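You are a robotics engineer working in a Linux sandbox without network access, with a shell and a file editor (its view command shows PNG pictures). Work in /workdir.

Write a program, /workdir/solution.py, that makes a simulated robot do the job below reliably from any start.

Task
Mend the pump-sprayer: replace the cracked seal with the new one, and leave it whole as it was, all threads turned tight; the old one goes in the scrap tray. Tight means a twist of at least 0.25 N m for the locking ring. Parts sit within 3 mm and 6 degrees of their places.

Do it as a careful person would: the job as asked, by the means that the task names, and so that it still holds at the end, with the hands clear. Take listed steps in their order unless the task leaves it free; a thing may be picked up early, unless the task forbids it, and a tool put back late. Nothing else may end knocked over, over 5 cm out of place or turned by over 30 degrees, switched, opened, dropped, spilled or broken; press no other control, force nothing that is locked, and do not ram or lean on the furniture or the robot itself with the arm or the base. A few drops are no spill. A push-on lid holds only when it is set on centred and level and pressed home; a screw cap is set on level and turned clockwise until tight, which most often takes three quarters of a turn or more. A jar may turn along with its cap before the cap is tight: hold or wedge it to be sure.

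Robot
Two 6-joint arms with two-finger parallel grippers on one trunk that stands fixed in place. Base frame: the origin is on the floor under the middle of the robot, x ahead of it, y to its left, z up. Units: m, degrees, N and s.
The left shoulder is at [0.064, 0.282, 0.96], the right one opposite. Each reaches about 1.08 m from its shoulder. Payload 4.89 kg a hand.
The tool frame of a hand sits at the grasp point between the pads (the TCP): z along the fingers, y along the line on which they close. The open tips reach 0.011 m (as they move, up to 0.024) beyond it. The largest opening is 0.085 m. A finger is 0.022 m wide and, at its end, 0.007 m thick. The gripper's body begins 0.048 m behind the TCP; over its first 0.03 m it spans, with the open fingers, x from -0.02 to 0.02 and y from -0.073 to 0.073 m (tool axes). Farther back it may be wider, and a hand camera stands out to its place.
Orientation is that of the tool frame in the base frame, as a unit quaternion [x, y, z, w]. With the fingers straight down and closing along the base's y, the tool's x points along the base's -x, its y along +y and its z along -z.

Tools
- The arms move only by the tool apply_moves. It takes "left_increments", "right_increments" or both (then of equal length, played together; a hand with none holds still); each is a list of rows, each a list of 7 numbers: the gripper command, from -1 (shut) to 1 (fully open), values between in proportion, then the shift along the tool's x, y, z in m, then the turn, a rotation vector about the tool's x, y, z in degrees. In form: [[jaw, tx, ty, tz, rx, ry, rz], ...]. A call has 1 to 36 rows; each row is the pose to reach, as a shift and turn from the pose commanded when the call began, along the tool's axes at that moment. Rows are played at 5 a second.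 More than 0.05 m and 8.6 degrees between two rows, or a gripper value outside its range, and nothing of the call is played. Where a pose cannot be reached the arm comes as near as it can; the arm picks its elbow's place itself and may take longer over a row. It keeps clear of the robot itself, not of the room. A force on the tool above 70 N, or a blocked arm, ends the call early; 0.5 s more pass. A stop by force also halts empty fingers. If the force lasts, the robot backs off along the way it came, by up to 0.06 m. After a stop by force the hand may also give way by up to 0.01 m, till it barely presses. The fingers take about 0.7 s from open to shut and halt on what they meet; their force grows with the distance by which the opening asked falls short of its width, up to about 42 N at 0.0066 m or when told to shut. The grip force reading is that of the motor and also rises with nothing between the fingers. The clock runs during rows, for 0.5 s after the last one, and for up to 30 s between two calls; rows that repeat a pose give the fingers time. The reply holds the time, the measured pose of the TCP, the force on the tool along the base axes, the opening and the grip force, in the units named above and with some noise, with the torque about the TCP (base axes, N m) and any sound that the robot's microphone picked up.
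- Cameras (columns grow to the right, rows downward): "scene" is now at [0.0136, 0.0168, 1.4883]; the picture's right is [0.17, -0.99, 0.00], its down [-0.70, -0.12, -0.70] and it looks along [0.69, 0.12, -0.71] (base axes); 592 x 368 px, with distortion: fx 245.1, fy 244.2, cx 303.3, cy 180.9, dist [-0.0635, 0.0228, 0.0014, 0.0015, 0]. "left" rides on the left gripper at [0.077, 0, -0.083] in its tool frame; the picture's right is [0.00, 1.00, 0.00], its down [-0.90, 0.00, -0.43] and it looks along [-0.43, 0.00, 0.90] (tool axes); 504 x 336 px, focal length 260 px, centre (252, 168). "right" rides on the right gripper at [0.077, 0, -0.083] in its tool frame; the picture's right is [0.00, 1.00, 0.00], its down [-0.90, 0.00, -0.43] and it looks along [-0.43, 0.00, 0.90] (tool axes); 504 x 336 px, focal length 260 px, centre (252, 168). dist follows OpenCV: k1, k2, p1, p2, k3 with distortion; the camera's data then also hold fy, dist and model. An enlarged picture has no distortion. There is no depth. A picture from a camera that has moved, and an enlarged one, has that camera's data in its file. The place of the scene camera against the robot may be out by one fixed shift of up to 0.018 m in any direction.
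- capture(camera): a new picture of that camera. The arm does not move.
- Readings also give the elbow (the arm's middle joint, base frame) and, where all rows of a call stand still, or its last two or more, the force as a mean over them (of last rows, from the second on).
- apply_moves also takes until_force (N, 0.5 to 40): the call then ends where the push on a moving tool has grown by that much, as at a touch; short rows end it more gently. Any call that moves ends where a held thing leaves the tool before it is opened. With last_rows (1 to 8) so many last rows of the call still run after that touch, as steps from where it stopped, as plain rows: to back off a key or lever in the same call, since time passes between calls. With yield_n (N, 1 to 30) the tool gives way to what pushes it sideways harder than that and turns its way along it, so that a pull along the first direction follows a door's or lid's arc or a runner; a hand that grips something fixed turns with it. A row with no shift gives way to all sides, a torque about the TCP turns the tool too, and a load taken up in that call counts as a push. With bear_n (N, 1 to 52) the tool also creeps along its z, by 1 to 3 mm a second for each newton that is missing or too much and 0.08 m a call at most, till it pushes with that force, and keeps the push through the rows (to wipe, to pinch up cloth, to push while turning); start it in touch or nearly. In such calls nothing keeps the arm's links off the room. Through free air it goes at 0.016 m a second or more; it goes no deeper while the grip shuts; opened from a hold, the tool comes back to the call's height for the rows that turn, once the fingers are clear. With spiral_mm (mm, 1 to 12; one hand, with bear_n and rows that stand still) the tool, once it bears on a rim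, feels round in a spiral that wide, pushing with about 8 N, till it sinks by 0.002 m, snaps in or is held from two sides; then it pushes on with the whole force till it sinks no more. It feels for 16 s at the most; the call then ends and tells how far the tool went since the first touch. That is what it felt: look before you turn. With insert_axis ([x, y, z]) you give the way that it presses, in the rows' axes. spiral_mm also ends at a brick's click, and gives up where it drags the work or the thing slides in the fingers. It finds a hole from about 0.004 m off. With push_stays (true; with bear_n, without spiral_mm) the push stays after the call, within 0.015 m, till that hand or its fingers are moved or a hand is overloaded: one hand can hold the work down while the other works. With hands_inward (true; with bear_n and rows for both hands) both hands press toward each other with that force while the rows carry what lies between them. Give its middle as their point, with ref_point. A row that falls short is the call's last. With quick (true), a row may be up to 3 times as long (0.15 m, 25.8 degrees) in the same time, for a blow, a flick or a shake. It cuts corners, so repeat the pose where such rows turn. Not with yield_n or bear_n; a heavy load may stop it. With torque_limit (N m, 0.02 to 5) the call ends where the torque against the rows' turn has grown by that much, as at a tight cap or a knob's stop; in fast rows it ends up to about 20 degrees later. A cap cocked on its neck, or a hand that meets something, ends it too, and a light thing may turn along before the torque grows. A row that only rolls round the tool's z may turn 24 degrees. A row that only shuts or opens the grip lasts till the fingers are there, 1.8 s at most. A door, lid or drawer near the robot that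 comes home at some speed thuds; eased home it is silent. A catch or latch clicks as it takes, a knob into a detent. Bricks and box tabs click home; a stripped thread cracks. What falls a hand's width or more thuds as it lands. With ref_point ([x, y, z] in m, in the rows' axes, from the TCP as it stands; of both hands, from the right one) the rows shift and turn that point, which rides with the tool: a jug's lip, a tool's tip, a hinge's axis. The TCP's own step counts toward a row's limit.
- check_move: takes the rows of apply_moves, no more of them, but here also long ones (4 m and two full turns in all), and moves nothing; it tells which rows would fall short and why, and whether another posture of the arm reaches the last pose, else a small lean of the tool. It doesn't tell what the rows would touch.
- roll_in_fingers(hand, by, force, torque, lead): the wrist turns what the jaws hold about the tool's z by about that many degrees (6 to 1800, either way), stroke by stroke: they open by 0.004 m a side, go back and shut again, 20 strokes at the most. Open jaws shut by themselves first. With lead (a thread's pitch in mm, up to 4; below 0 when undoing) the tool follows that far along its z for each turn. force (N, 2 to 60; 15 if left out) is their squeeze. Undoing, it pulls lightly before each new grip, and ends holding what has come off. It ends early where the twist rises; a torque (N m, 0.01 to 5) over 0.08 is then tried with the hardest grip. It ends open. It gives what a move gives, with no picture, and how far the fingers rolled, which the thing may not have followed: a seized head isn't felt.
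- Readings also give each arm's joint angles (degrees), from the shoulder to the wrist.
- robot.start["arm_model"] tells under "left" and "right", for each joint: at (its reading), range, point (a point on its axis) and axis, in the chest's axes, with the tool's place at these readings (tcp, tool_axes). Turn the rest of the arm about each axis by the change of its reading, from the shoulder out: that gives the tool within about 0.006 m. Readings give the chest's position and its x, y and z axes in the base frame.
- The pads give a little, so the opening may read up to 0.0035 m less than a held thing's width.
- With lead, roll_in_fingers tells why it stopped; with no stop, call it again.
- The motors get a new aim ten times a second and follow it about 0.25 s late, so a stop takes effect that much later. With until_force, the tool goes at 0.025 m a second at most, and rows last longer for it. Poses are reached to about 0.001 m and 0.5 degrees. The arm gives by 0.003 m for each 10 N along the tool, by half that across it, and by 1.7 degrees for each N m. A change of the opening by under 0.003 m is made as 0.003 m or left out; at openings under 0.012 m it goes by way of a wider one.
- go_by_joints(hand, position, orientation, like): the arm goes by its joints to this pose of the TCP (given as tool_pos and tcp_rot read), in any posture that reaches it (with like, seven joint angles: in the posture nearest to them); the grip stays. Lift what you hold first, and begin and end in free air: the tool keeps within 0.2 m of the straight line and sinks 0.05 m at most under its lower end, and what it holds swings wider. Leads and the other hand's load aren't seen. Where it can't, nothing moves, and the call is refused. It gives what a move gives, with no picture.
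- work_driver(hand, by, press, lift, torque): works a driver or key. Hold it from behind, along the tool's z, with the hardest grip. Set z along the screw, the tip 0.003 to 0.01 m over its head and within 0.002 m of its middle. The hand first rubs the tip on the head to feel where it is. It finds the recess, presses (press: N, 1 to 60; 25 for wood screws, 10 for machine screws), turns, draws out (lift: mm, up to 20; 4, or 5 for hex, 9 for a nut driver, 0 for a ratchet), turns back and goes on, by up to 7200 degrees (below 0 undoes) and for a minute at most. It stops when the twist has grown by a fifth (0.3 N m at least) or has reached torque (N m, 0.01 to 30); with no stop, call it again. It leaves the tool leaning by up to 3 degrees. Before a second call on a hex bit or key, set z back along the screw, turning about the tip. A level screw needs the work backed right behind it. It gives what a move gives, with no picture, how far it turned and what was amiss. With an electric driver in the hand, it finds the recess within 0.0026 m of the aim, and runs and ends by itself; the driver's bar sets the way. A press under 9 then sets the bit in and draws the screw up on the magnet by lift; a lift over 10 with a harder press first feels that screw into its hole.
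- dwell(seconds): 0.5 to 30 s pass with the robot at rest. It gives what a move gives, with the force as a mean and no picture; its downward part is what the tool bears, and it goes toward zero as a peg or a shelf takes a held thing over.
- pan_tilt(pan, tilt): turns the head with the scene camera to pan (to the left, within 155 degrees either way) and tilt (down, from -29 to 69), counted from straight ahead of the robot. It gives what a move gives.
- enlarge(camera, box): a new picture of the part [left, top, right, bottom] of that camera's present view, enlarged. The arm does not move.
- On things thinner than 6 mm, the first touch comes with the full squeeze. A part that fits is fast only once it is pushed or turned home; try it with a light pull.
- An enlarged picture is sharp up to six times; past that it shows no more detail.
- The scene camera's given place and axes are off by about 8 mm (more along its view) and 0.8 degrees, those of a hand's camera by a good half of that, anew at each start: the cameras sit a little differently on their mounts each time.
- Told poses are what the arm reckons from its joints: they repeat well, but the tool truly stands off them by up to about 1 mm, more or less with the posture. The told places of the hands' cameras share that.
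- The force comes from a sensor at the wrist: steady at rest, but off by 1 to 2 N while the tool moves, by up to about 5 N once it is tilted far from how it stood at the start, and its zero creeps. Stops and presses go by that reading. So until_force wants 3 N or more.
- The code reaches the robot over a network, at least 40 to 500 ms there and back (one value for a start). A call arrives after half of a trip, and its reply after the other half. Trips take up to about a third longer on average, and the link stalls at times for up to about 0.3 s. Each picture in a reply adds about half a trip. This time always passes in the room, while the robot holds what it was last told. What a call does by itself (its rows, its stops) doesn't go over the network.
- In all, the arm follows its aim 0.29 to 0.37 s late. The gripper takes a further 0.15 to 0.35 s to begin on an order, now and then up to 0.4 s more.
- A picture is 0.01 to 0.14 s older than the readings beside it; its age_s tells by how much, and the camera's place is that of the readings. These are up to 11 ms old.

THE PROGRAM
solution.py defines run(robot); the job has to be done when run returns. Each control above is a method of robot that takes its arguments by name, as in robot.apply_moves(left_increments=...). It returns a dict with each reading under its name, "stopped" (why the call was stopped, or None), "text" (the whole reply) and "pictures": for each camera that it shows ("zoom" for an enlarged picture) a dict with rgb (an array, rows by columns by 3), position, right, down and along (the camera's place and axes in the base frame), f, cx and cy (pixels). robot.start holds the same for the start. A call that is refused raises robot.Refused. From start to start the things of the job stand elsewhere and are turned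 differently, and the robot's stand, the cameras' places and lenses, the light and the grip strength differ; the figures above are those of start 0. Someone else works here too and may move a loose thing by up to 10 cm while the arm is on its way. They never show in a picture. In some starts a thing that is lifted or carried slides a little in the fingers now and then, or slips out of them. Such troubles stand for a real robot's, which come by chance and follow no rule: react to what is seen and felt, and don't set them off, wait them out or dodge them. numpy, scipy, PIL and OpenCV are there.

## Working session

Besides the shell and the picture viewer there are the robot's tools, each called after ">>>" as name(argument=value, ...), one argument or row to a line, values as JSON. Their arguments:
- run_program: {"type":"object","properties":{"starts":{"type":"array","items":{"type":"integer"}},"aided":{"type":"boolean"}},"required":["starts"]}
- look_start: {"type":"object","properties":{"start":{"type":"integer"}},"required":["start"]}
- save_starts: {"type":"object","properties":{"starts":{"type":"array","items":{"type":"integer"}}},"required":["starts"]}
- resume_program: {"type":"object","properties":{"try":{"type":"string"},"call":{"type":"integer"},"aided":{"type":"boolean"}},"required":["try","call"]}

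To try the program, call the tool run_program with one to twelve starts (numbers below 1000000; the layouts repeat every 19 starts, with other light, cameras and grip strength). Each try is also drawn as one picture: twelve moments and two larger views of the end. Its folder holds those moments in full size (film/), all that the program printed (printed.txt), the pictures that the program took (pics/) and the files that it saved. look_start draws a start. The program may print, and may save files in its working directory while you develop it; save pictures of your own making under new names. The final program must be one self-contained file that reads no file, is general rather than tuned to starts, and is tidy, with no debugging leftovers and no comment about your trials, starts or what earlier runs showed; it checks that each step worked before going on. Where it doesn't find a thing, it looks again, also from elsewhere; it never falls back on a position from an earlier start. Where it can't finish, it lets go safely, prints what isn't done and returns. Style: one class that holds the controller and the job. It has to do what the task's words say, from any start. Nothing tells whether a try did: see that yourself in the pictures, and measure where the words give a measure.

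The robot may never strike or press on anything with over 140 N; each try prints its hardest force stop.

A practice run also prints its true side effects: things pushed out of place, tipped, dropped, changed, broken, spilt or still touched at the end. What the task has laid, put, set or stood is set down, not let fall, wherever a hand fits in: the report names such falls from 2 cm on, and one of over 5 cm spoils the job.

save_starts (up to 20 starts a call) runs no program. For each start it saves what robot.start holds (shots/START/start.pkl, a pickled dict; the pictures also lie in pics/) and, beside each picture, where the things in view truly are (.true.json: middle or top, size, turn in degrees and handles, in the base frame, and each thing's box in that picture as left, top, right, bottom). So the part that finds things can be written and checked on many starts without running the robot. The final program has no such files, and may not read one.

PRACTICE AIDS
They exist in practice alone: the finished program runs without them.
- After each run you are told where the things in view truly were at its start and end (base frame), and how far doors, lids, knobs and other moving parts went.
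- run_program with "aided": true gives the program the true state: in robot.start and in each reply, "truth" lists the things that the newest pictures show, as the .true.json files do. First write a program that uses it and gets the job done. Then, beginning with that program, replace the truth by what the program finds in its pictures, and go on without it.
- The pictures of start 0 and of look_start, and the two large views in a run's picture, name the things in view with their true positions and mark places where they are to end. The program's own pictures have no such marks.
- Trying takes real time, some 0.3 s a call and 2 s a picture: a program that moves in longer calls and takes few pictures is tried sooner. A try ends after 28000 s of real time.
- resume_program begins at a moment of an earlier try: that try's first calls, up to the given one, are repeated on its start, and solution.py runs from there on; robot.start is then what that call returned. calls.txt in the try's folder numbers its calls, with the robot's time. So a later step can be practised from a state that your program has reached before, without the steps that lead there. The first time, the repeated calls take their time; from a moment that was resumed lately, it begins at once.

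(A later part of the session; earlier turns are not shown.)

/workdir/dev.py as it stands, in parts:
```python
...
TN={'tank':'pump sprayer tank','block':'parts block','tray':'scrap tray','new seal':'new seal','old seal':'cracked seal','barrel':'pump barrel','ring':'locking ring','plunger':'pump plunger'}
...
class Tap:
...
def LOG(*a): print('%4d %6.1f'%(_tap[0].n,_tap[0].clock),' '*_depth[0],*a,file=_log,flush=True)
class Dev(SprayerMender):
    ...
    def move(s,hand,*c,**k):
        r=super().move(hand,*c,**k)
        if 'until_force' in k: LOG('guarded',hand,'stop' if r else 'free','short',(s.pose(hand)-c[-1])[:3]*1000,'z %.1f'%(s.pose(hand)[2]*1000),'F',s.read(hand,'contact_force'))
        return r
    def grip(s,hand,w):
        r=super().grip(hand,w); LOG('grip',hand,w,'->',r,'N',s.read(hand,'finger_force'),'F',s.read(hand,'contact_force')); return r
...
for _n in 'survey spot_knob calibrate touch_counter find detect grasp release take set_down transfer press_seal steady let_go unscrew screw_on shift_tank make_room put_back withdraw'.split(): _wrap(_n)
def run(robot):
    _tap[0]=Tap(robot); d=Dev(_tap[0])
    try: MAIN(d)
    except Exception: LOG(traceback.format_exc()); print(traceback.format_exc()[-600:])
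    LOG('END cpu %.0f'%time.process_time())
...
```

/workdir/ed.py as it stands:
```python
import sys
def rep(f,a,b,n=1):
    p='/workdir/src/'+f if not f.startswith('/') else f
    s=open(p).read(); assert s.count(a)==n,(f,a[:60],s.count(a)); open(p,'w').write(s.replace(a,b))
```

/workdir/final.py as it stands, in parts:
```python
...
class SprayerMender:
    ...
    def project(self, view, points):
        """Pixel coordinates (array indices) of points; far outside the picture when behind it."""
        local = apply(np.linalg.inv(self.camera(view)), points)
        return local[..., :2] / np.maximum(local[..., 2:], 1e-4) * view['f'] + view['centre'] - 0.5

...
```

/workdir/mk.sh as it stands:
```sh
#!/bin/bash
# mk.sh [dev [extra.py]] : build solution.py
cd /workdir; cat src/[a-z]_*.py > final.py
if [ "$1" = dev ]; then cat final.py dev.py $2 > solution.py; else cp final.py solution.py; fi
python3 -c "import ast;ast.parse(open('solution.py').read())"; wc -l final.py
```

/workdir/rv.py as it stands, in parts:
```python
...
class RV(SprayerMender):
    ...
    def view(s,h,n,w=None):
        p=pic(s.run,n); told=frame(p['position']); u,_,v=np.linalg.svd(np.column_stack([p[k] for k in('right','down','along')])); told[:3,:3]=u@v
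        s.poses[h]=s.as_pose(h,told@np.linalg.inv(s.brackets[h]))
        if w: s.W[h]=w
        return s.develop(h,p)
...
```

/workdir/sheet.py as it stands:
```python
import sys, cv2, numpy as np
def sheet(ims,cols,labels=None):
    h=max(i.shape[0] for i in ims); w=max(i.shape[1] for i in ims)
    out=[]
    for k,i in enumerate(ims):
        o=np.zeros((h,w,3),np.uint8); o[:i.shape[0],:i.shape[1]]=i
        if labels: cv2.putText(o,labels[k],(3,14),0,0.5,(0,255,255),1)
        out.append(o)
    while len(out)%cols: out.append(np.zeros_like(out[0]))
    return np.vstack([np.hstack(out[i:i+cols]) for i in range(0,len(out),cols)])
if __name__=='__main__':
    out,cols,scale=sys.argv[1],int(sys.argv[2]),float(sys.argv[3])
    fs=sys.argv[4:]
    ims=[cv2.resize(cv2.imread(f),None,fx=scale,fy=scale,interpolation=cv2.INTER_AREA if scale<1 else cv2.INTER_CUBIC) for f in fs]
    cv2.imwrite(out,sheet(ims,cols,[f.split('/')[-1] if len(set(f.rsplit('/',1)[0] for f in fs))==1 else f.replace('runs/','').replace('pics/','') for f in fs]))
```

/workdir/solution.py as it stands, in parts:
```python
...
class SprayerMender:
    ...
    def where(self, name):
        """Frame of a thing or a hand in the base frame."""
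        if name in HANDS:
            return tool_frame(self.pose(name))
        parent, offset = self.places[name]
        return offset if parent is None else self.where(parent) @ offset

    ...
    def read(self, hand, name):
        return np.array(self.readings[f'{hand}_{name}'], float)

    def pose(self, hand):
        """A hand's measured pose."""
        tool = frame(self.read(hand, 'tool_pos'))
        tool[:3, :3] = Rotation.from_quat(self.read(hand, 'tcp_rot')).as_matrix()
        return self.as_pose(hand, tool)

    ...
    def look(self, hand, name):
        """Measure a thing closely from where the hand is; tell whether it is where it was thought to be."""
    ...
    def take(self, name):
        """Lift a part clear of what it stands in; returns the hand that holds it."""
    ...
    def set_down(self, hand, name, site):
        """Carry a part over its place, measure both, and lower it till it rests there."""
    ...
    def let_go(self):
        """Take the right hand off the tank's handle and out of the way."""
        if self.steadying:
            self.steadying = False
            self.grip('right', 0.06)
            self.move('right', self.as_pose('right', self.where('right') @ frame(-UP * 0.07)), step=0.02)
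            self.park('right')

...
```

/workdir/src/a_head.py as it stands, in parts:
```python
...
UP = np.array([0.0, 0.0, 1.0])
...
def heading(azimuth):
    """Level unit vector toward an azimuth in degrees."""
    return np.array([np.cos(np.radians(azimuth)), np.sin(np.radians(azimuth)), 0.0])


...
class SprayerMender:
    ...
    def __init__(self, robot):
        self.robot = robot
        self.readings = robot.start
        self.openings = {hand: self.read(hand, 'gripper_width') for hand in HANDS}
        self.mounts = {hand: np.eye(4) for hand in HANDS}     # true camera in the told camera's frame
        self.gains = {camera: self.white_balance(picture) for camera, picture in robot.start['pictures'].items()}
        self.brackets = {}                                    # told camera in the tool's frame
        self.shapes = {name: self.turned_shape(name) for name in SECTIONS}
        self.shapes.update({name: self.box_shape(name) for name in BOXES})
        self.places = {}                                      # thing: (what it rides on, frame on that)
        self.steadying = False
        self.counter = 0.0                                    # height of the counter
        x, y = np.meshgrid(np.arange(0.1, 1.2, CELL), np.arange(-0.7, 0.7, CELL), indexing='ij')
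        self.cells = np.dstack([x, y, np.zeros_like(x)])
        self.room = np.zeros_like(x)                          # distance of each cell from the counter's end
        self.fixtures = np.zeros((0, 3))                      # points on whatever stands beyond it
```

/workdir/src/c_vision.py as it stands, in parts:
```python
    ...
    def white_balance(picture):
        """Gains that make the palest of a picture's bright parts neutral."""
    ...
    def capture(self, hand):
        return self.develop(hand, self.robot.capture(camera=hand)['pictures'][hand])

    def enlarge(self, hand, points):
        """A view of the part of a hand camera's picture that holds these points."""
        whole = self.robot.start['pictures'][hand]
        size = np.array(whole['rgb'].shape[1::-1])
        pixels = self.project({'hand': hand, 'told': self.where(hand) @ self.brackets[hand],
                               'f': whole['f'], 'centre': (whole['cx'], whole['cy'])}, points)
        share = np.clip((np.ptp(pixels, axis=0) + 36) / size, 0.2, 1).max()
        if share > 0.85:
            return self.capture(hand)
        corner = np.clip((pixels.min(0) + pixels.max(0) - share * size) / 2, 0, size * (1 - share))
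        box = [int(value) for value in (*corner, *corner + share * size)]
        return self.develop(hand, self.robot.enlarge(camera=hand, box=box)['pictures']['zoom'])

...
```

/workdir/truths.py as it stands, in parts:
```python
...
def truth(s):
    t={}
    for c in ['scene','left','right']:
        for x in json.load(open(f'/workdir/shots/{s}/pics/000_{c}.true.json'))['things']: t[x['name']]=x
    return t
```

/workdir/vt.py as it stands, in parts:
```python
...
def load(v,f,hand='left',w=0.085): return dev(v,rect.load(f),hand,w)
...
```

```bash
cd /workdir; cat > lg.sh <<'E'
#!/bin/bash
# lg.sh run from_call to_call
awk -v a=${2:-0} -v b=${3:-9999} '$1+0>=a && $1+0<=b' runs/$1/log.txt | grep -vE "> (steady|release|let_go|detect)" | sed 's/ truetilt/ tt/; s/measure //; s/  */ /g' | cut -c1-${4:-200}
E
chmod +x lg.sh; ./lg.sh 021_start1 | grep -v "^ *File\|^    " | head -50
```

```text
 0 0.0 > survey
 0 0.0 travel left [ 360. 420. 1300. 180. 0. 0.]
 1 3.4 travel right [ 360. -420. 1300. 180. 0. 0.]
 2 6.5 > spot_knob
 4 6.5 = [ 700.4 -46.3 1077.4]
 4 6.5 travel right [ 595.5 -107.5 1237.4 210.3 0. 0. ]
 6 10.9 travel right [ 595.5 -107.5 1237.4 135.3 0. 0. ]
 8 14.4 travel right [ 526.4 -147.8 1237.4 180.3 -22. 0. ]
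 10 17.2 travel right [ 422.7 -208.3 1197.4 210.3 20. 0. ]
 12 20.7 travel right [ 595.5 -107.5 1237.4 285.3 0. 0. ]
 14 25.1 travel right [ 526.4 -147.8 1237.4 320.3 -15. 0. ]
 16 27.6 > calibrate right
 16 27.6 = True counter 910.9 {'left': array([0., 0., 0.]), 'right': array([ 1. , -2.4, -4. ])}
 16 27.6 travel right [ 360. -420. 1300. 180. 0. 0.]
 17 35.6 travel left [ 561.2 55.1 1270.9 143.9 0. 0. ]
 19 39.5 travel left [ 561.2 55.1 1270.9 68.9 0. 0. ]
 21 42.8 travel left [ 496.6 102.2 1270.9 113.9 -22. 0. ]
 23 45.5 travel left [ 399.5 172.8 1230.9 143.9 20. 0. ]
 25 48.8 travel left [ 561.2 55.1 1270.9 218.9 0. 0. ]
 27 53.2 travel left [ 496.6 102.2 1270.9 253.9 -15. 0. ]
 29 55.7 > calibrate left
 29 55.7 = True counter 909.5 {'left': array([-2.1, -1.4, 2.7]), 'right': array([ 1. , -2.4, -4. ])}
 29 55.7 tank on None: ok e0.66 c0.79 at [677. -57.1 911.3] lean 0.0 moved [-2.2 -1.8 1.8] err [-0.9 7.2 1.3] tt 0 yawerr 142.2 
 29 55.7 block on None: ok e0.87 c0.92 at [531.1 149.7 910.6] lean 0.0 moved [-0.3 -1.4 1.1] err [-0.9 -1.3 0.6] tt 0 
 29 55.7 tray on None: ok e0.96 c0.96 at [433. 40. 910.6] lean 0.0 moved [ 0.3 -0.9 1.1] err [-1. -1. 1.1] tt 0 
 29 55.7 new seal on None: ok e0.90 c0.98 at [ 556.2 -115.9 910.3] lean 0.0 moved [-0.2 0.5 0.9] err [-0.8 0.1 0.3] tt 0 
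 29 55.7 > touch_counter
 29 55.7 travel left [610. 65. 943.5 240. 0. -0. ]
 30 84.8 !! apply_moves ['stops so far: 1, the hardest at 101 N', 'stopped in row 15 (left hand): the force on the tool passed its limit at 101 N (the readings are from after the stop); the commanded 
 30 84.8 RAISE touch_counter RuntimeError('the left hand was stopped: stopped in row 15 (left hand): the force on the tool passed its limit at 101 N (the readings are from after the stop); the command
 30 84.8 RAISE survey RuntimeError('the left hand was stopped: stopped in row 15 (left hand): the force on the tool passed its limit at 101 N (the readings are from after the stop); the commanded pose
 30 84.8 > withdraw
 30 84.8 travel left [ 360. 420. 1300. 180. 0. 0.]
 31 90.2 !! apply_moves ['stops so far: 1, the hardest at 101 N']
 31 90.2 travel right [ 360. -420. 1300. 180. 0. 0.]
 32 91.5 !! apply_moves ['stops so far: 1, the hardest at 101 N']
 32 91.5 END cpu 29
```

View /workdir/runs/021_start1/film.png

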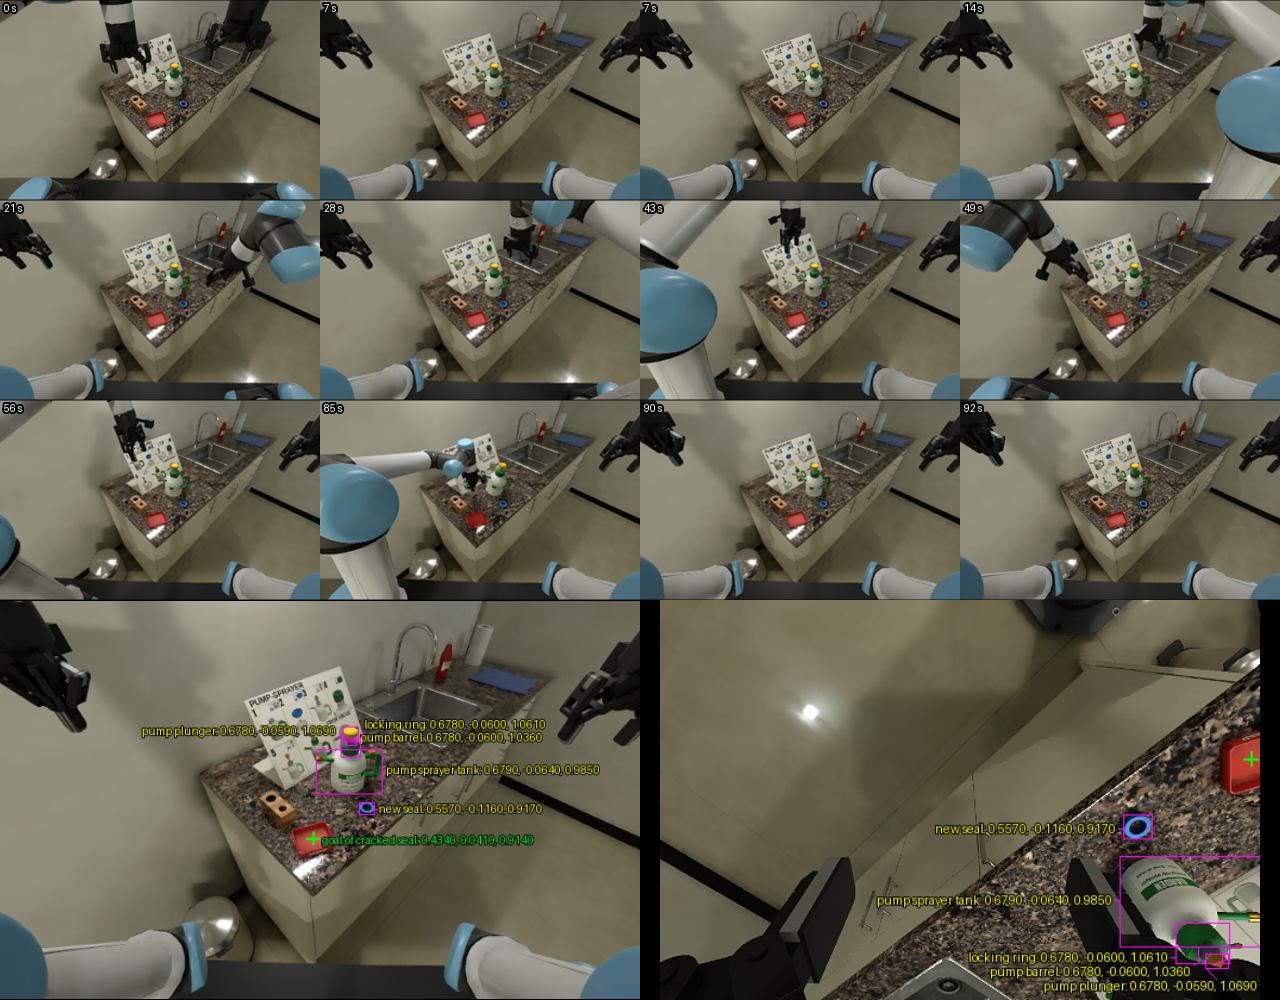

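```bash
cd /workdir; for s in 2 3 4 5 6; do echo == $s; grep -E "FAIL|RAISE|!!|yawerr -?[0-9][0-9]" runs/021_start$s/log.txt | sed 's/ truetilt/ tt/; s/measure //; s/  */ /g' | cut -c1-170 | head -14; done
```

```text
== 2
 137 388.9 !! apply_moves ['stopped in row 7 (left hand): the held thing left the tool; the commanded pose is now the measured one']
 137 388.9 RAISE set_down RuntimeError('the left hand was stopped: stopped in row 7 (left hand): the held thing left the tool; the commanded pose is now the measured one'
 139 392.7 RAISE set_down RuntimeError('the old seal is no longer in the hand')
 141 395.1 old seal on None: FAIL e0.07 c-1.00 at [421.8 138.3 944.5] lean 0.2 moved [0. 0. 0.] err [-248.2 87.3 -109.5] tt 0 
 145 404.1 RAISE grasp RuntimeError('the left hand cannot get at the old seal')
 145 404.1 RAISE take RuntimeError('the left hand cannot get at the old seal')
 146 410.1 RAISE grasp RuntimeError('the right hand cannot get at the old seal')
 146 410.1 RAISE take RuntimeError('the right hand cannot get at the old seal')
 147 411.8 RAISE grasp RuntimeError('the right hand cannot get at the old seal')
 147 411.8 RAISE take RuntimeError('the right hand cannot get at the old seal')
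 148 413.4 RAISE grasp RuntimeError('the right hand cannot get at the old seal')
 148 413.4 RAISE take RuntimeError('the right hand cannot get at the old seal')
 148 413.4 RAISE transfer RuntimeError('the right hand cannot get at the old seal')
== 3
 146 377.8 new seal on None: FAIL e0.00 c-1.00 at [ 650.3 -105.9 911.1] lean 0.0 moved [0. 0. 0.] err [158.3 -81.9 -6.9] tt 5 
 150 389.0 RAISE grasp RuntimeError('the left hand cannot get at the new seal')
 150 389.0 RAISE take RuntimeError('the left hand cannot get at the new seal')
 151 394.8 RAISE grasp RuntimeError('the right hand cannot get at the new seal')
 151 394.8 RAISE take RuntimeError('the right hand cannot get at the new seal')
 152 396.3 RAISE grasp RuntimeError('the right hand cannot get at the new seal')
 152 396.3 RAISE take RuntimeError('the right hand cannot get at the new seal')
 153 397.8 RAISE grasp RuntimeError('the right hand cannot get at the new seal')
 153 397.8 RAISE take RuntimeError('the right hand cannot get at the new seal')
 154 399.4 RAISE grasp RuntimeError('the right hand cannot get at the new seal')
 154 399.4 RAISE take RuntimeError('the right hand cannot get at the new seal')
 155 400.9 RAISE grasp RuntimeError('the right hand cannot get at the new seal')
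 155 400.9 RAISE take RuntimeError('the right hand cannot get at the new seal')
 155 400.9 RAISE transfer RuntimeError('the right hand cannot get at the new seal')
== 4
 136 367.4 !! apply_moves ['heard: thud']
 137 367.4 RAISE set_down RuntimeError('the old seal is no longer in the hand')
 139 369.9 old seal on None: FAIL e0.05 c-1.00 at [513.6 -46.4 944.1] lean 0.0 moved [0. 0. 0.] err [-63.4 -31.4 34.1] tt 0 
== 5
 150 378.1 !! apply_moves ['stopped in row 11 (left hand): the held thing left the tool; the commanded pose is now the measured one']
 150 378.1 RAISE set_down RuntimeError('the left hand was stopped: stopped in row 11 (left hand): the held thing left the tool; the commanded pose is now the measured one
 161 398.3 new seal on None: FAIL e0.00 c-1.00 at [ 637.5 -216.5 910.9] lean 0.0 moved [0. 0. 0.] err [ 109.5 -124.5 -8.1] tt 5 
 165 409.6 RAISE grasp RuntimeError('the left hand cannot get at the new seal')
 165 409.6 RAISE take RuntimeError('the left hand cannot get at the new seal')
 166 414.4 RAISE grasp RuntimeError('the right hand cannot get at the new seal')
 166 414.4 RAISE take RuntimeError('the right hand cannot get at the new seal')
 167 415.9 RAISE grasp RuntimeError('the right hand cannot get at the new seal')
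 167 415.9 RAISE take RuntimeError('the right hand cannot get at the new seal')
 168 417.3 RAISE grasp RuntimeError('the right hand cannot get at the new seal')
 168 417.3 RAISE take RuntimeError('the right hand cannot get at the new seal')
 169 418.8 RAISE grasp RuntimeError('the right hand cannot get at the new seal')
 169 418.8 RAISE take RuntimeError('the right hand cannot get at the new seal')
 170 420.2 RAISE grasp RuntimeError('the right hand cannot get at the new seal')
== 6
 99 287.4 RAISE take RuntimeError('the ring sticks')
 109 310.4 RAISE take RuntimeError('the ring sticks')
 111 311.9 tank on None: FAIL e0.48 c-1.00 at [667.9 79.6 911. ] lean 0.0 moved [0. 0. 0.] err [ 1.5 -0.6 -2. ] tt 2 yawerr -1.5 
 114 317.3 tank on None: FAIL e0.49 c-1.00 at [667.9 79.6 911. ] lean 0.0 moved [0. 0. 0.] err [ 1.5 0.4 -2. ] tt 2 yawerr -2.5 
 119 327.4 RAISE take RuntimeError('the ring sticks')
 121 328.9 tank on None: FAIL e0.43 c-1.00 at [667.9 79.6 911. ] lean 0.0 moved [0. 0. 0.] err [ 2.5 -1.6 -3. ] tt 4 yawerr -2.5 
 124 334.1 tank on None: FAIL e0.44 c-1.00 at [667.9 79.6 911. ] lean 0.0 moved [0. 0. 0.] err [ 2.5 -1.6 -3. ] tt 3 yawerr -2.5 
 129 343.9 RAISE take RuntimeError('the ring sticks')
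 131 345.5 tank on None: FAIL e0.45 c-1.00 at [667.9 79.6 911. ] lean 0.0 moved [0. 0. 0.] err [ 3.5 -2.6 -5. ] tt 5 yawerr -2.5 
 134 350.8 tank on None: FAIL e0.34 c-1.00 at [667.9 79.6 911. ] lean 0.0 moved [0. 0. 0.] err [ 3.5 -2.6 -5. ] tt 5 yawerr -2.5 
 139 360.7 RAISE take RuntimeError('the ring sticks')
 141 362.2 tank on None: FAIL e0.30 c-1.00 at [667.9 79.6 911. ] lean 0.0 moved [0. 0. 0.] err [ 4.5 -4.6 -7. ] tt 6 yawerr -3.5 
 144 367.4 tank on None: FAIL e0.33 c-1.00 at [667.9 79.6 911. ] lean 0.0 moved [0. 0. 0.] err [ 4.5 -4.6 -7. ] tt 6 yawerr -3.5 
 158 393.9 tank on None: FAIL e0.38 c-1.00 at [667.9 79.6 911. ] lean 0.0 moved [0. 0. 0.] err [ 6.5 -3.6 -6. ] tt 6 yawerr -4.5 
```

```bash
cd /workdir; echo ==2; ./lg.sh 021_start2 126 145 180 | head -32; echo ==4; ./lg.sh 021_start4 126 152 180 | grep -v travel| head -30; echo ==5;  ./lg.sh 021_start5 143 158 180 | head -24
```

```text
==2
 127 363.9 tank on None: ok e0.62 c0.88 at [670.3 52. 911.7] lean 0.0 moved [-0.4 -0. -0.3] err [0.2 0.6 1.7] tt 0 yawerr 0.5 
 127 363.9 old seal on tank: ok e0.81 c0.97 at [ 670.7 53.3 1053.9] lean 0.8 moved [ 0.5 1.2 -1.7] err [ 0.8 1.3 -0.1] tt 0 rel [ -1.1 0.7 142.3] 
 129 369.5 guarded left free short [-0.5 -0.2 0.3] z 1084.2 F [0.2 0.1 0.5]
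 130 369.5 tank on None: ok e0.69 c0.88 at [670.4 52.1 911.9] lean 0.0 moved [0.1 0. 0.2] err [0.3 0.7 1.9] tt 0 yawerr 0.5 
 130 369.5 old seal on tank: ok e0.82 c0.92 at [ 671.1 53.8 1053.4] lean 0.3 moved [ 0.3 0.5 -0.7] err [ 1.2 1.8 -0.6] tt 0 rel [ -1.5 1.1 141.6] 
 131 372.7 grip left 0.038 -> 0.0388 N 2.3 F [ 0.2 -0.1 2.3]
 132 375.4 guarded left free short [-0.2 -0.1 -1.1] z 1113.8 F [-0.2 -0.1 -0.1]
 133 375.4 old seal on left: ok e0.88 c0.94 at [ 669.5 52.3 1082.9] lean 1.6 moved [-1.4 -1.4 0.6] err [ 0.6 -0.5 1.9] tt 0 rel [ 0.5 -0.1 30.9] w 38.8 N 2.4
 134 378.2 grip right 0.06 -> 0.06 N 0.1 F [-2.1 -3.1 -1. ]
 135 380.4 travel right [ 360. -420. 1300. 180. 0. 0.]
 136 386.7 > set_down left old seal tray
 136 386.7 travel left [422.3 137.7 975.6 243.2 1.4 -0.1]
 137 388.9 !! apply_moves ['stopped in row 7 (left hand): the held thing left the tool; the commanded pose is now the measured one']
 137 388.9 RAISE set_down RuntimeError('the left hand was stopped: stopped in row 7 (left hand): the held thing left the tool; the commanded pose is now the measured one')
 137 388.9 > set_down left old seal tray
 137 388.9 travel left [422.3 137.7 975.6 243.2 1.4 -0.1]
 139 392.7 tray on None: ok e0.88 c0.96 at [410.7 115. 910.9] lean 0.0 moved [-0.4 -0.6 1.2] err [0.7 0. 1.4] tt 0 
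 139 392.7 RAISE set_down RuntimeError('the old seal is no longer in the hand')
 139 392.7 > take old seal
 139 392.7 > grasp left old seal
 139 392.7 travel left [ 421.8 138.3 1019.5 243.3 0. -0. ]
 141 395.1 old seal on None: FAIL e0.07 c-1.00 at [421.8 138.3 944.5] lean 0.2 moved [0. 0. 0.] err [-248.2 87.3 -109.5] tt 0 
 141 395.1 > find old seal
 141 395.1 travel left [ 421.8 138.3 1270.7 142.1 0. 0. ]
 143 400.0 travel left [ 421.8 138.3 1270.7 67.1 0. 0. ]
 145 404.1 old seal on None: ok e0.78 c0.92 at [463.4 228.7 910.6] lean 0.0 moved [ 0.4 4.1 -0.1] err [-206.6 177.7 -143.4] tt 0 
 145 404.1 RAISE grasp RuntimeError('the left hand cannot get at the old seal')
 145 404.1 RAISE take RuntimeError('the left hand cannot get at the old seal')
 145 404.1 > take old seal
 145 404.1 travel left [ 360. 420. 1300. 180. 0. 0.]
==4
 127 343.7 guarded left free short [ 0. -0. 0.2] z 1083.9 F [ 0.2 -0.3 -0.2]
 128 343.7 tank on None: ok e0.58 c0.87 at [697.3 92.8 910.7] lean 0.0 moved [ 0. 0.7 -0.5] err [-1.4 -1.5 0.7] tt 0 yawerr -0.6 
 128 343.7 old seal on tank: ok e0.82 c0.95 at [ 698.6 94. 1053.5] lean 0.6 moved [0.8 0.2 0.3] err [ 0.6 -0. -0.5] tt 0 rel [ -0.6 1.6 142.8] 
 129 346.5 grip left 0.038 -> 0.0392 N 2.3 F [0.9 0.6 0.9]
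 130 349.1 guarded left free short [ 0.1 -0.7 -1. ] z 1113.8 F [ 0.4 -0.2 -0.5]
 131 349.1 old seal on left: ok e0.87 c0.88 at [ 698. 92.2 1082.5] lean 1.3 moved [-0.7 -1. -0.1] err [-1. -1.6 1.5] tt 0 rel [ 0.2 -0.1 31.3] w 39.2 N 2.1
 132 351.6 grip right 0.06 -> 0.0609 N 0.0 F [-2. -0.7 1.8]
 135 362.7 > set_down left old seal tray
 136 367.4 !! apply_moves ['heard: thud']
 137 367.4 tray on None: ok e0.93 c0.95 at [504.6 -73.7 911.3] lean 0.0 moved [-1. -2.4 -0. ] err [-0.4 -1.7 1.8] tt 0 
 137 367.4 RAISE set_down RuntimeError('the old seal is no longer in the hand')
 137 367.4 > take old seal
 137 367.4 > grasp left old seal
 139 369.9 old seal on None: FAIL e0.05 c-1.00 at [513.6 -46.4 944.1] lean 0.0 moved [0. 0. 0.] err [-63.4 -31.4 34.1] tt 0 
 139 369.9 > find old seal
 143 380.8 old seal on None: ok e0.98 c0.97 at [575.9 -15.7 910.4] lean 0.0 moved [ 0.7 2.7 -0.2] err [-1.1 -0.7 0.4] tt 0 
 145 385.4 old seal on None: ok e0.98 c1.00 at [576. -16.5 908.7] lean 0.2 moved [ 0.1 -0.9 -1.7] err [-1. -1.6 -1.3] tt 0 
 147 390.1 guarded left free short [-0.5 0.1 0.1] z 938.8 F [ 1.4 -0.9 0.1]
 148 390.1 old seal on None: ok e0.86 c1.00 at [576.2 -17.2 908.5] lean 0.5 moved [ 0.1 -0.7 -0.2] err [-0.8 -2.2 -1.5] tt 0 
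 149 392.7 grip left 0.038 -> 0.0392 N 2.0 F [ 1. -0.4 1.2]
 150 395.3 guarded left free short [ 0.3 0.2 -0.5] z 968.8 F [ 0.3 -0.2 -0.4]
 151 395.3 old seal on left: ok e0.85 c0.93 at [575.9 -16.3 939.6] lean 0.3 moved [-0.6 0.7 1.5] err [-0.1 -2.3 0.6] tt 0 rel [-0.2 0.2 29.2] w 39.2 N 1.4
 151 395.3 > set_down left old seal tray
==5
 143 362.4 travel right [ 360. -420. 1300. 180. 0. 0.]
 144 367.8 > set_down left old seal tray
 144 367.8 travel left [419.5 -29.6 974.6 244.3 0.5 0.1]
 146 372.2 tray on None: ok e0.93 c0.95 at [408.9 -52.5 910. ] lean 0.0 moved [-0.1 -0.4 0.6] err [0.9 0.5 0.5] tt 0 
 147 372.2 old seal on left: ok e0.86 c0.92 at [419.3 -29.7 944.3] lean 0.1 moved [ 0.3 0. -0.4] err [ 1.3 1.3 -1.7] tt 0 rel [-0. -0.4 31.1] w 38.7 N 2.5
 150 378.1 !! apply_moves ['stopped in row 11 (left hand): the held thing left the tool; the commanded pose is now the measured one']
 150 378.1 RAISE set_down RuntimeError('the left hand was stopped: stopped in row 11 (left hand): the held thing left the tool; the commanded pose is now the measured one')
 150 378.1 > set_down left old seal tray
 150 378.1 travel left [419.2 -30.1 975. 244.2 0.5 0. ]
 152 382.5 tray on None: ok e0.92 c0.92 at [409. -52.7 910.3] lean 0.0 moved [ 0.1 -0.1 0.4] err [1. 0.3 0.8] tt 0 
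 153 382.5 old seal on left: ok e0.86 c0.94 at [420.2 -28.9 946.2] lean 1.5 moved [0.5 1.3 2. ] err [ 2.1 2.9 -2.8] tt 0 rel [-1.4 -0.3 29.1] w 39.0 N 2.6
 156 388.6 guarded left free short [ 0.3 -0.2 1.5] z 938.5 F [-1.3 -0.1 2.9]
 157 390.7 grip left 0.062 -> 0.0621 N 0.0 F [-0.4 0. -0.1]
```

```bash
cd /workdir; echo ==6; ./lg.sh 021_start6 66 112 180 | grep -v "travel\|tank on None: ok\|> grasp"
```

```text
==6
 66 192.3 grip left 0.062 -> 0.062 N 0.0 F [-0.4 0.2 0.9]
 68 194.0 block on None: ok e0.89 c0.99 at [496.6 186.7 909.6] lean 0.0 moved [ 0.6 0.5 -0.5] err [-0.4 0.7 -0.4] tt 0 
 68 194.0 plunger on block: ok e0.95 c1.00 at [477.4 168.3 915.5] lean 0.4 moved [-0.1 0.1 0.6] err [-0.7 0.9 0.5] tt 0 rel [-26.6 0.4 5.9] 
 68 194.0 > transfer ring None
 68 194.0 > take ring
 68 194.0 > unscrew
 70 202.0 ring on tank: ok e0.89 c0.89 at [ 670.5 78.4 1047.4] lean 0.2 moved [0.1 0. 0.8] err [-0.4 0.5 1.4] tt 0 rel [ 0. 0.1 136.8] 
 72 207.3 guarded left free short [-0.5 0.4 0.5] z 1071.9 F [-1.1 -0.3 0.2]
 73 207.3 ring on tank: ok e0.80 c0.90 at [ 670.6 78.9 1048. ] lean 1.0 moved [-0.1 0.2 0.7] err [-0.1 1. 2. ] tt 0 rel [ -0.1 0.2 137.4] 
 74 210.1 grip left 0.0 -> 0.0568 N 27.5 F [ 1.1 -3.4 2.6]
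 76 220.4 screw 238.5 False az 265.1 z 1075.1 T [0.04, -0.11, -0.04] F [ 0. -1.5 3.1]
 77 222.4 grip left 0.076 -> 0.076 N 0.1 F [-0.9 -0.3 0.3]
 80 231.9 ring on tank: ok e0.93 c0.93 at [ 670.3 78.7 1049.5] lean 0.2 moved [-0.5 1.1 -1.1] err [0.3 0.7 1.5] tt 0 rel [ -0. 0. 138.9] 
 82 237.2 guarded left free short [ 0.4 0.3 -0.1] z 1073.4 F [-0.9 -0.7 0.2]
 83 237.2 ring on tank: ok e0.80 c0.96 at [ 669.5 78.9 1048.8] lean 0.8 moved [-0.9 0.2 -0.8] err [-0.5 0.7 0.8] tt 0 rel [ -0.6 -0.7 138.2] 
 84 240.1 grip left 0.0 -> 0.0568 N 27.7 F [ 0.5 -1.7 2.7]
 86 250.5 screw 238.5 False az 264.0 z 1076.6 T [0.1, -0.02, -0.06] F [ 0.8 -4.2 2.1]
 87 253.8 grip left 0.076 -> 0.076 N 0.1 F [-0.5 -0.1 0. ]
 90 263.4 ring on tank: ok e0.93 c0.95 at [ 670.2 78.6 1052.1] lean 0.2 moved [-0.9 0.2 0.6] err [0.1 0.6 1.1] tt 0 rel [ -0. 0.1 141.3] 
 92 268.7 guarded left free short [ 0.1 -0. 0.4] z 1076.5 F [-1.1 -0.3 1. ]
 93 268.7 ring on tank: ok e0.82 c0.98 at [ 669.7 78. 1051.2] lean 0.7 moved [-0.4 -0.6 -0.5] err [-0.4 0.1 0.2] tt 0 rel [ 0.3 -0.5 140.8] 
 94 271.5 grip left 0.0 -> 0.0568 N 27.3 F [ 0.3 -3.1 2.7]
 96 281.9 screw 238.5 False az 262.1 z 1079.8 T [0.1, -0.12, -0.04] F [ 0. -4.2 2.7]
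 97 283.6 guarded left stop short [ 0.2 0.5 -41.4] z 1084.8 F [-1. -1.7 -0.1]
 98 285.5 grip left 0.076 -> 0.076 N 0.2 F [-1.1 -0.9 0.3]
 99 287.4 RAISE take RuntimeError('the ring sticks')
 99 287.4 > take ring
 99 287.4 > unscrew
 101 295.3 ring on tank: ok e0.95 c0.94 at [ 667.8 81. 1056.2] lean 0.6 moved [-0.8 0.6 -3.3] err [-0.3 1.2 1.1] tt 1 rel [ -1.4 -0. 145.3] 
 103 300.6 guarded left free short [-0.2 -0.1 -0.5] z 1079.7 F [-0.8 -0.4 0.6]
 104 300.6 ring on tank: ok e0.88 c0.91 at [ 667.3 80.9 1055.2] lean 0.4 moved [ 0.1 0. -1.1] err [0.2 0.9 0.2] tt 1 rel [ -1.4 0.1 144.2] 
 105 303.5 grip left 0.0 -> 0.0568 N 27.4 F [ 0.8 -0.6 0.9]
 106 304.9 screw 1.0 False az 22.8 z 1080.4 T [0.09, -0.13, -0.04] F [ 0. -1. 0.8]
 107 306.6 guarded left stop short [ -0.2 -0.4 -38.4] z 1087.8 F [-1.1 -1.4 0.3]
 108 308.6 grip left 0.076 -> 0.076 N 0.1 F [-0.3 -0.1 0.1]
 109 310.4 RAISE take RuntimeError('the ring sticks')
 109 310.4 > take ring
 109 310.4 > unscrew
 111 311.9 tank on None: FAIL e0.48 c-1.00 at [667.9 79.6 911. ] lean 0.0 moved [0. 0. 0.] err [ 1.5 -0.6 -2. ] tt 2 yawerr -1.5 
 111 311.9 ring on tank: ok e0.84 c0.95 at [ 665.6 82.9 1058. ] lean 1.8 moved [-1.6 2.5 -4.6] err [0.3 1.3 2. ] tt 2 rel [ -4. -0.6 147. ] 
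```

```bash
cd /workdir; cat > /tmp/t.py <<'E'
import sys; sys.path.insert(0,'/workdir')
from rv import *
ims=[]
for run,P,calls in (('runs/021_start3',(0.649,-0.105,0.92),(6,8,10,12,14,16)),('runs/021_start3',(0.492,-0.024,0.925),(148,150)),('runs/021_start5',(0.528,-0.092,0.926),(163,165)),('runs/021_start6',(0.63,-0.056,0.919),(6,12))):
    r=RV(run,40)
    for n in calls:
        v=r.view('right' if n<17 else 'left',n); u=r.project(v,np.array([P]))[0]
        ims.append(cv2.resize(cv2.getRectSubPix(v['raw'][:,:,::-1].copy(),(70,70),tuple(map(float,u))),None,fx=4,fy=4,interpolation=cv2.INTER_CUBIC))
cv2.imwrite('tmp/a.png',np.vstack([np.hstack(ims[:6]),np.hstack(ims[6:12])]))
E
python3 /tmp/t.py; python3 - <<'E'
import json,glob,numpy as np
for s in range(19):
    T={}
    for f in glob.glob(f'/workdir/shots/{s}/pics/*.true.json'):
        j=json.load(open(f)); 
        for x in (j if isinstance(j,list) else j.get('things',[])): T[x['name']]=x
    if 'new seal' in T and 'locking ring' in T:
        a=np.array(T['new seal']['centre']);b=np.array(T['locking ring']['centre']); d=a-b
        print(s,a,'dist %.3f'%np.hypot(*d[:2]),'rel az %.0f'%((np.degrees(np.arctan2(d[1],d[0]))-T['pump sprayer tank']['yaw']+180)%360-180),'az %.0f'%np.degrees(np.arctan2(d[1],d[0])),'tilt',T['new seal']['tilt'],T['pump sprayer tank']['tilt'],b)
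    else: print(s,list(T))
E
```

```text
0 [0.535 0.038 0.917] dist 0.092 rel az -107 az -167 tilt 0 0 [0.625 0.058 1.061]
1 [ 0.557 -0.116  0.917] dist 0.135 rel az -84 az -154 tilt 0 0 [ 0.678 -0.057  1.061]
2 [ 0.568 -0.039  0.917] dist 0.098 rel az -153 az -153 tilt 0 0 [0.655 0.006 1.061]
3 [ 0.649 -0.105  0.92 ] dist 0.057 rel az -75 az -61 tilt 6 0 [ 0.621 -0.055  1.061]
4 [ 0.703 -0.101  0.917] dist 0.077 rel az -85 az -109 tilt 0 0 [ 0.728 -0.028  1.061]
5 [ 0.637 -0.216  0.92 ] dist 0.058 rel az -45 az -81 tilt 5 0 [ 0.628 -0.159  1.061]
6 [ 0.63  -0.056  0.919] dist 0.062 rel az -171 az -175 tilt 5 0 [ 0.692 -0.051  1.061]
7 [0.536 0.031 0.917] dist 0.071 rel az -147 az -153 tilt 1 2 [0.599 0.063 1.062]
8 [ 0.59  -0.058  0.917] dist 0.087 rel az -53 az -96 tilt 0 0 [0.599 0.029 1.061]
9 [ 0.615 -0.136  0.917] dist 0.083 rel az -179 az 151 tilt 0 0 [ 0.688 -0.176  1.061]
10 [ 0.624 -0.146  0.917] dist 0.191 rel az -68 az -109 tilt 0 0 [0.686 0.035 1.061]
11 [0.501 0.038 0.917] dist 0.091 rel az -49 az -97 tilt 0 0 [0.512 0.128 1.061]
12 [ 0.648 -0.076  0.917] dist 0.130 rel az -75 az -172 tilt 0 0 [ 0.777 -0.059  1.061]
13 [ 0.74  -0.132  0.917] dist 0.076 rel az -157 az 174 tilt 0 0 [ 0.816 -0.14   1.061]
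14 [ 0.444 -0.168  0.917] dist 0.206 rel az -31 az -130 tilt 0 0 [ 0.576 -0.01   1.061]
15 [ 0.703 -0.077  0.917] dist 0.101 rel az -91 az -81 tilt 0 0 [0.687 0.023 1.061]
16 [ 0.298 -0.131  0.917] dist 0.126 rel az -90 az -143 tilt 0 0 [ 0.399 -0.055  1.061]
17 [ 0.59  -0.135  0.92 ] dist 0.052 rel az -163 az -173 tilt 10 0 [ 0.642 -0.129  1.061]
18 [ 0.53  -0.143  0.917] dist 0.189 rel az -58 az -137 tilt 0 0 [ 0.668 -0.014  1.061]
```

View /workdir/tmp/a.png

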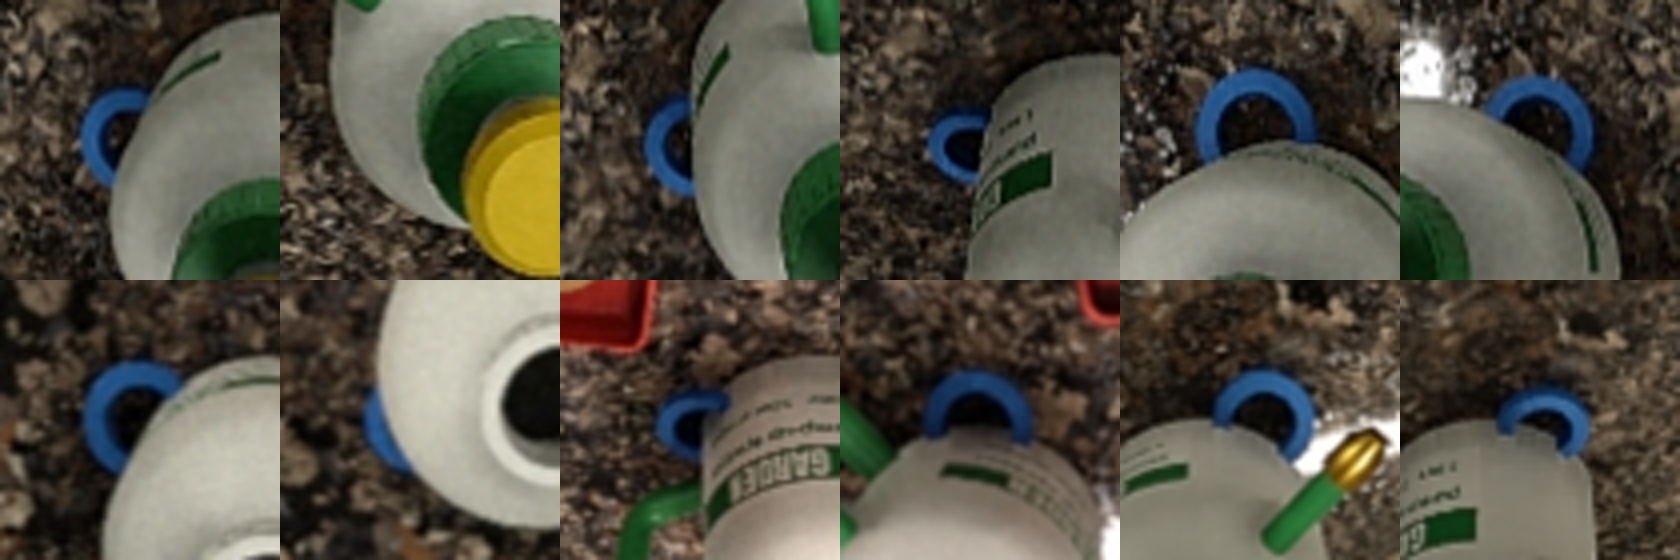

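```bash
cd /workdir; python3 - <<'E'
from ed import rep
rep('a_head.py',"""        self.gains = {camera: self.white_balance(picture) for camera, picture in robot.start['pictures'].items()}
""","""        pictures = robot.start['pictures'].items()
        self.gains = {camera: self.white_balance(picture) for camera, picture in pictures}
        self.lenses = {camera: {'f': picture['f'], 'centre': (picture['cx'], picture['cy']),
                                'size': np.array(picture['rgb'].shape[1::-1])} for camera, picture in pictures}
""")
rep('c_vision.py',"""        whole = self.robot.start['pictures'][hand]
        size = np.array(whole['rgb'].shape[1::-1])
        pixels = self.project({'hand': hand, 'told': self.where(hand) @ self.brackets[hand],
                               'f': whole['f'], 'centre': (whole['cx'], whole['cy'])}, points)
""","""        size = self.lenses[hand]['size']
        pixels = self.project(dict(self.lenses[hand], hand=hand, told=self.where(hand) @ self.brackets[hand]), points)
""")
E
cat > mkres.py <<'E'
"""mkres.py run call extra.py : build a solution.py that restores the state saved at that call and runs extra's MAIN."""
import sys,glob,pickle,zlib,base64,subprocess,json,numpy as np
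run,n,extra=sys.argv[1:4]
st=pickle.load(open(sorted(glob.glob(f'runs/{run}/state_{int(n):03d}_*.pkl'))[-1],'rb')); st.pop('poses',None)
if 'lenses' not in st:
    st['lenses']={}
    for h in ('left','right'):
        j=json.load(open(f'runs/{run}/pics/000_{h}.json')); st['lenses'][h]={'f':j['f'],'centre':(j['cx'],j['cy']),'size':np.array([504,336])}
blob=base64.b64encode(zlib.compress(pickle.dumps(st))).decode()
open('tmp/res.py','w').write(f"\nimport zlib,base64\nSTATE={blob!r}\nCALL={int(n)}\n"+open(extra).read())
print(subprocess.run(['./mk.sh','dev','tmp/res.py'],capture_output=True,text=True))
E
python3 - <<'E'
s=open('/workdir/dev.py').read()
s=s.replace("    _tap[0]=Tap(robot); d=Dev(_tap[0])\n","""    _tap[0]=Tap(robot); robot.start.setdefault('pictures',{}); d=Dev(_tap[0])
    if 'STATE' in globals():
        d.__dict__.update(pickle.loads(zlib.decompress(base64.b64decode(STATE)))); d.room=d.room.astype('f8'); _tap[0].n=CALL
        d.readings=d.robot.dwell(seconds=0.5)
""")
s=s.replace("def run(robot):","""def snap(d,hand,tag):
    cv2.imwrite('x%03d_%s.jpg'%(d.robot.n+1,tag),d.robot.capture(camera=hand)['pictures'][hand]['rgb'][:,:,::-1])
def tru(d,name):
    t=d.robot.truth.get(TN[name]); return t and (np.array(t['centre'])*1000,t['tilt'],t['n'])
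def V(*a): return np.array(a+(0,)*(6-len(a)),float)
def run(robot):""")
open('/workdir/dev.py','w').write(s)
E
ls runs/021_start2/*.pkl runs/021_start3/*.pkl | tr '\n' ' '
cat > tmp/x1.py <<'E'
def MAIN(d):
    d.take('old seal'); h='left'
    for w in (0.034,0.030,0.026,0.022,0.018,0.014,0.0,0.038):
        d.grip(h,w); snap(d,h,'w%d'%(w*1000)); LOG(tru(d,'old seal'))
    d.let_go(); d.grip(h,0.030); d.set_down(h,'old seal',None)
    d.look(h,'old seal')
    c=d.where('old seal')[:3,3]; az=d.pose(h)[3]; off=heading(az+90)*0.0155
    d.grip(h,0.024)
    P=np.r_[c+off+UP*(0.004+0.0235),az,0,0]
    d.move(h,P+V(0,0,0.03)); d.move(h,P,step=0.004,until_force=6); snap(d,h,'wall0')
    for w in (0.010,0.0):
        d.grip(h,w); snap(d,h,'wall1'); LOG(tru(d,'old seal'))
    d.move(h,P+V(0,0,0.05)); snap(d,h,'wall2'); LOG(tru(d,'old seal'),d.read(h,'gripper_width'),d.read(h,'finger_force'))
    d.move(h,P+V(0,0,0.2,40),P+V(0,0,0.05)); snap(d,h,'wall3'); LOG(tru(d,'old seal'),d.read(h,'gripper_width'),d.read(h,'finger_force'))
    d.move(h,P-V(0,0,0.005),step=0.004,until_force=6); snap(d,h,'wall4'); LOG(tru(d,'old seal'))
    d.grip(h,0.024); d.move(h,P+V(0,0,0.05)); snap(d,h,'wall5'); LOG(tru(d,'old seal'))
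E
python3 mkres.py 021_start2 125 tmp/x1.py
```

```text
runs/021_start2/state_032_make_room.pkl runs/021_start2/state_045_transfer.pkl runs/021_start2/state_068_transfer.pkl runs/021_start2/state_108_transfer.pkl runs/021_start2/state_125_transfer.pkl runs/021_start3/state_032_make_room.pkl runs/021_start3/state_045_transfer.pkl runs/021_start3/state_068_transfer.pkl runs/021_start3/state_107_transfer.pkl runs/021_start3/state_124_transfer.pkl runs/021_start3/state_144_transfer.pkl CompletedProcess(args=['./mk.sh', 'dev', 'tmp/res.py'], returncode=0, stdout='1356 final.py\n', stderr='')
```

>>> resume_program(
  try="021_start2",
  call=125,
  aided=true,
)

```text
start 2: the program ran to its end; ended at 416 s after 30 calls; force stops 0; side effects: none; picture: runs/022_start2/film.png
truly, at the start (base frame, m): pump sprayer tank middle [0.659, 0.006, 0.985], turned 0.0 degrees; new seal middle [0.568, -0.039, 0.917], turned 171.0 degrees; pump barrel middle [0.655, 0.006, 1.036], turned 0.0 degrees; pump plunger middle [0.655, 0.006, 1.069], turned 0.0 degrees; locking ring middle [0.655, 0.006, 1.061], turned 0.0 degrees; scrap top [0.41, 0.115, 0.914], turned -56.0 degrees; parts block middle [0.497, 0.257, 0.935], turned -45.0 degrees; scrap tray middle [0.41, 0.115, 0.922], turned -56.0 degrees; leaflet middle [0.787, 0.287, 1.043], turned -39.0 degrees
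truly, at the end (base frame, m): pump sprayer tank middle [0.671, 0.048, 0.985], turned -76.0 degrees; new seal middle [0.568, -0.039, 0.917], turned 171.0 degrees; pump barrel middle [0.518, 0.278, 0.967], turned -106.0 degrees; pump plunger middle [0.478, 0.237, 0.964], turned -75.0 degrees; locking ring middle [0.549, 0.139, 0.925], turned -15.0 degrees; cracked seal middle [0.67, 0.053, 1.061], turned -76.0 degrees; scrap top [0.41, 0.115, 0.914], turned -56.0 degrees; leaflet middle [0.787, 0.287, 1.043], turned -39.0 degrees; parts block middle [0.497, 0.257, 0.935], turned -45.0 degrees; scrap tray middle [0.41, 0.115, 0.922], turned -56.0 degrees
ceback (most recent call last):
  File "solution.py", line 1433, in run
    try: MAIN(d)
         ~~~~^^^
  File "solution.py", line 1445, in MAIN
    d.let_go(); d.grip(h,0.030); d.set_down(h,'old seal',None)
                                 ~~~~~~~~~~^^^^^^^^^^^^^^^^^^^
  File "solution.py", line 1415, in g
    r=f(s,*a,**k)
  File "solution.py", line 1061, in set_down
    self.check_load(hand, name)
    ~~~~~~~~~~~~~~~^^^^^^^^^^^^
  File "solution.py", line 1034, in check_load
    raise RuntimeError(f'the {name} is no longer in the hand')
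RuntimeError: the old seal is no longer in the hand
```

```bash
cd /workdir; ./lg.sh 022_start2 131 160 | grep -E "grip|array|!!|None$"; cd runs/022_start2; python3 ../../sheet.py /workdir/tmp/a.png 4 0.7 x*.jpg
```

```text
 132 374.2 grip left 0.038 -> 0.0388 N 1.6 F [-0.6 -0.3 1.8]
 135 379.7 grip left 0.034 -> 0.0338 N 4.1 F [ 0.1 -0.2 -0.3]
 136 379.7 (array([ 670., 52., 1088.]), 0, 136)
 137 382.3 grip left 0.03 -> 0.0308 N 7.7 F [ 0.1 -0.2 -0.1]
 138 382.3 (array([ 670., 52., 1087.]), 0, 138)
 139 385.5 grip left 0.026 -> 0.0285 N 11.6 F [ 0.1 -0.2 -0.2]
 140 385.5 (array([ 670., 52., 1087.]), 0, 140)
 141 388.7 grip left 0.022 -> 0.0255 N 19.3 F [ 0. -0.2 -0.1]
 142 388.7 (array([ 670., 52., 1086.]), 0, 142)
 143 391.8 grip left 0.018 -> 0.0239 N 28.9 F [ 0.3 -0.1 -0.3]
 144 391.8 (array([ 670., 52., 1085.]), 0, 144)
 145 394.0 grip left 0.014 -> 0.0232 N 38.5 F [ 0.4 -0.2 0. ]
 146 394.0 (array([ 670., 52., 1085.]), 0, 146)
 147 396.1 grip left 0.0 -> 0.0232 N 38.5 F [ 0.3 -0.1 -0.2]
 148 396.1 (array([ 670., 52., 1085.]), 0, 148)
 149 398.9 grip left 0.038 -> 0.0384 N 0.1 F [ 0.1 -0.2 0.1]
 150 398.9 (array([ 670., 53., 1061.]), 0, 150)
 151 401.6 grip right 0.06 -> 0.06 N 0.1 F [-1.9 -3.3 -1.3]
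 154 412.2 grip left 0.03 -> 0.0304 N 0.0 F [-0.1 0.3 0.4]
 154 412.2 > set_down left old seal None
```

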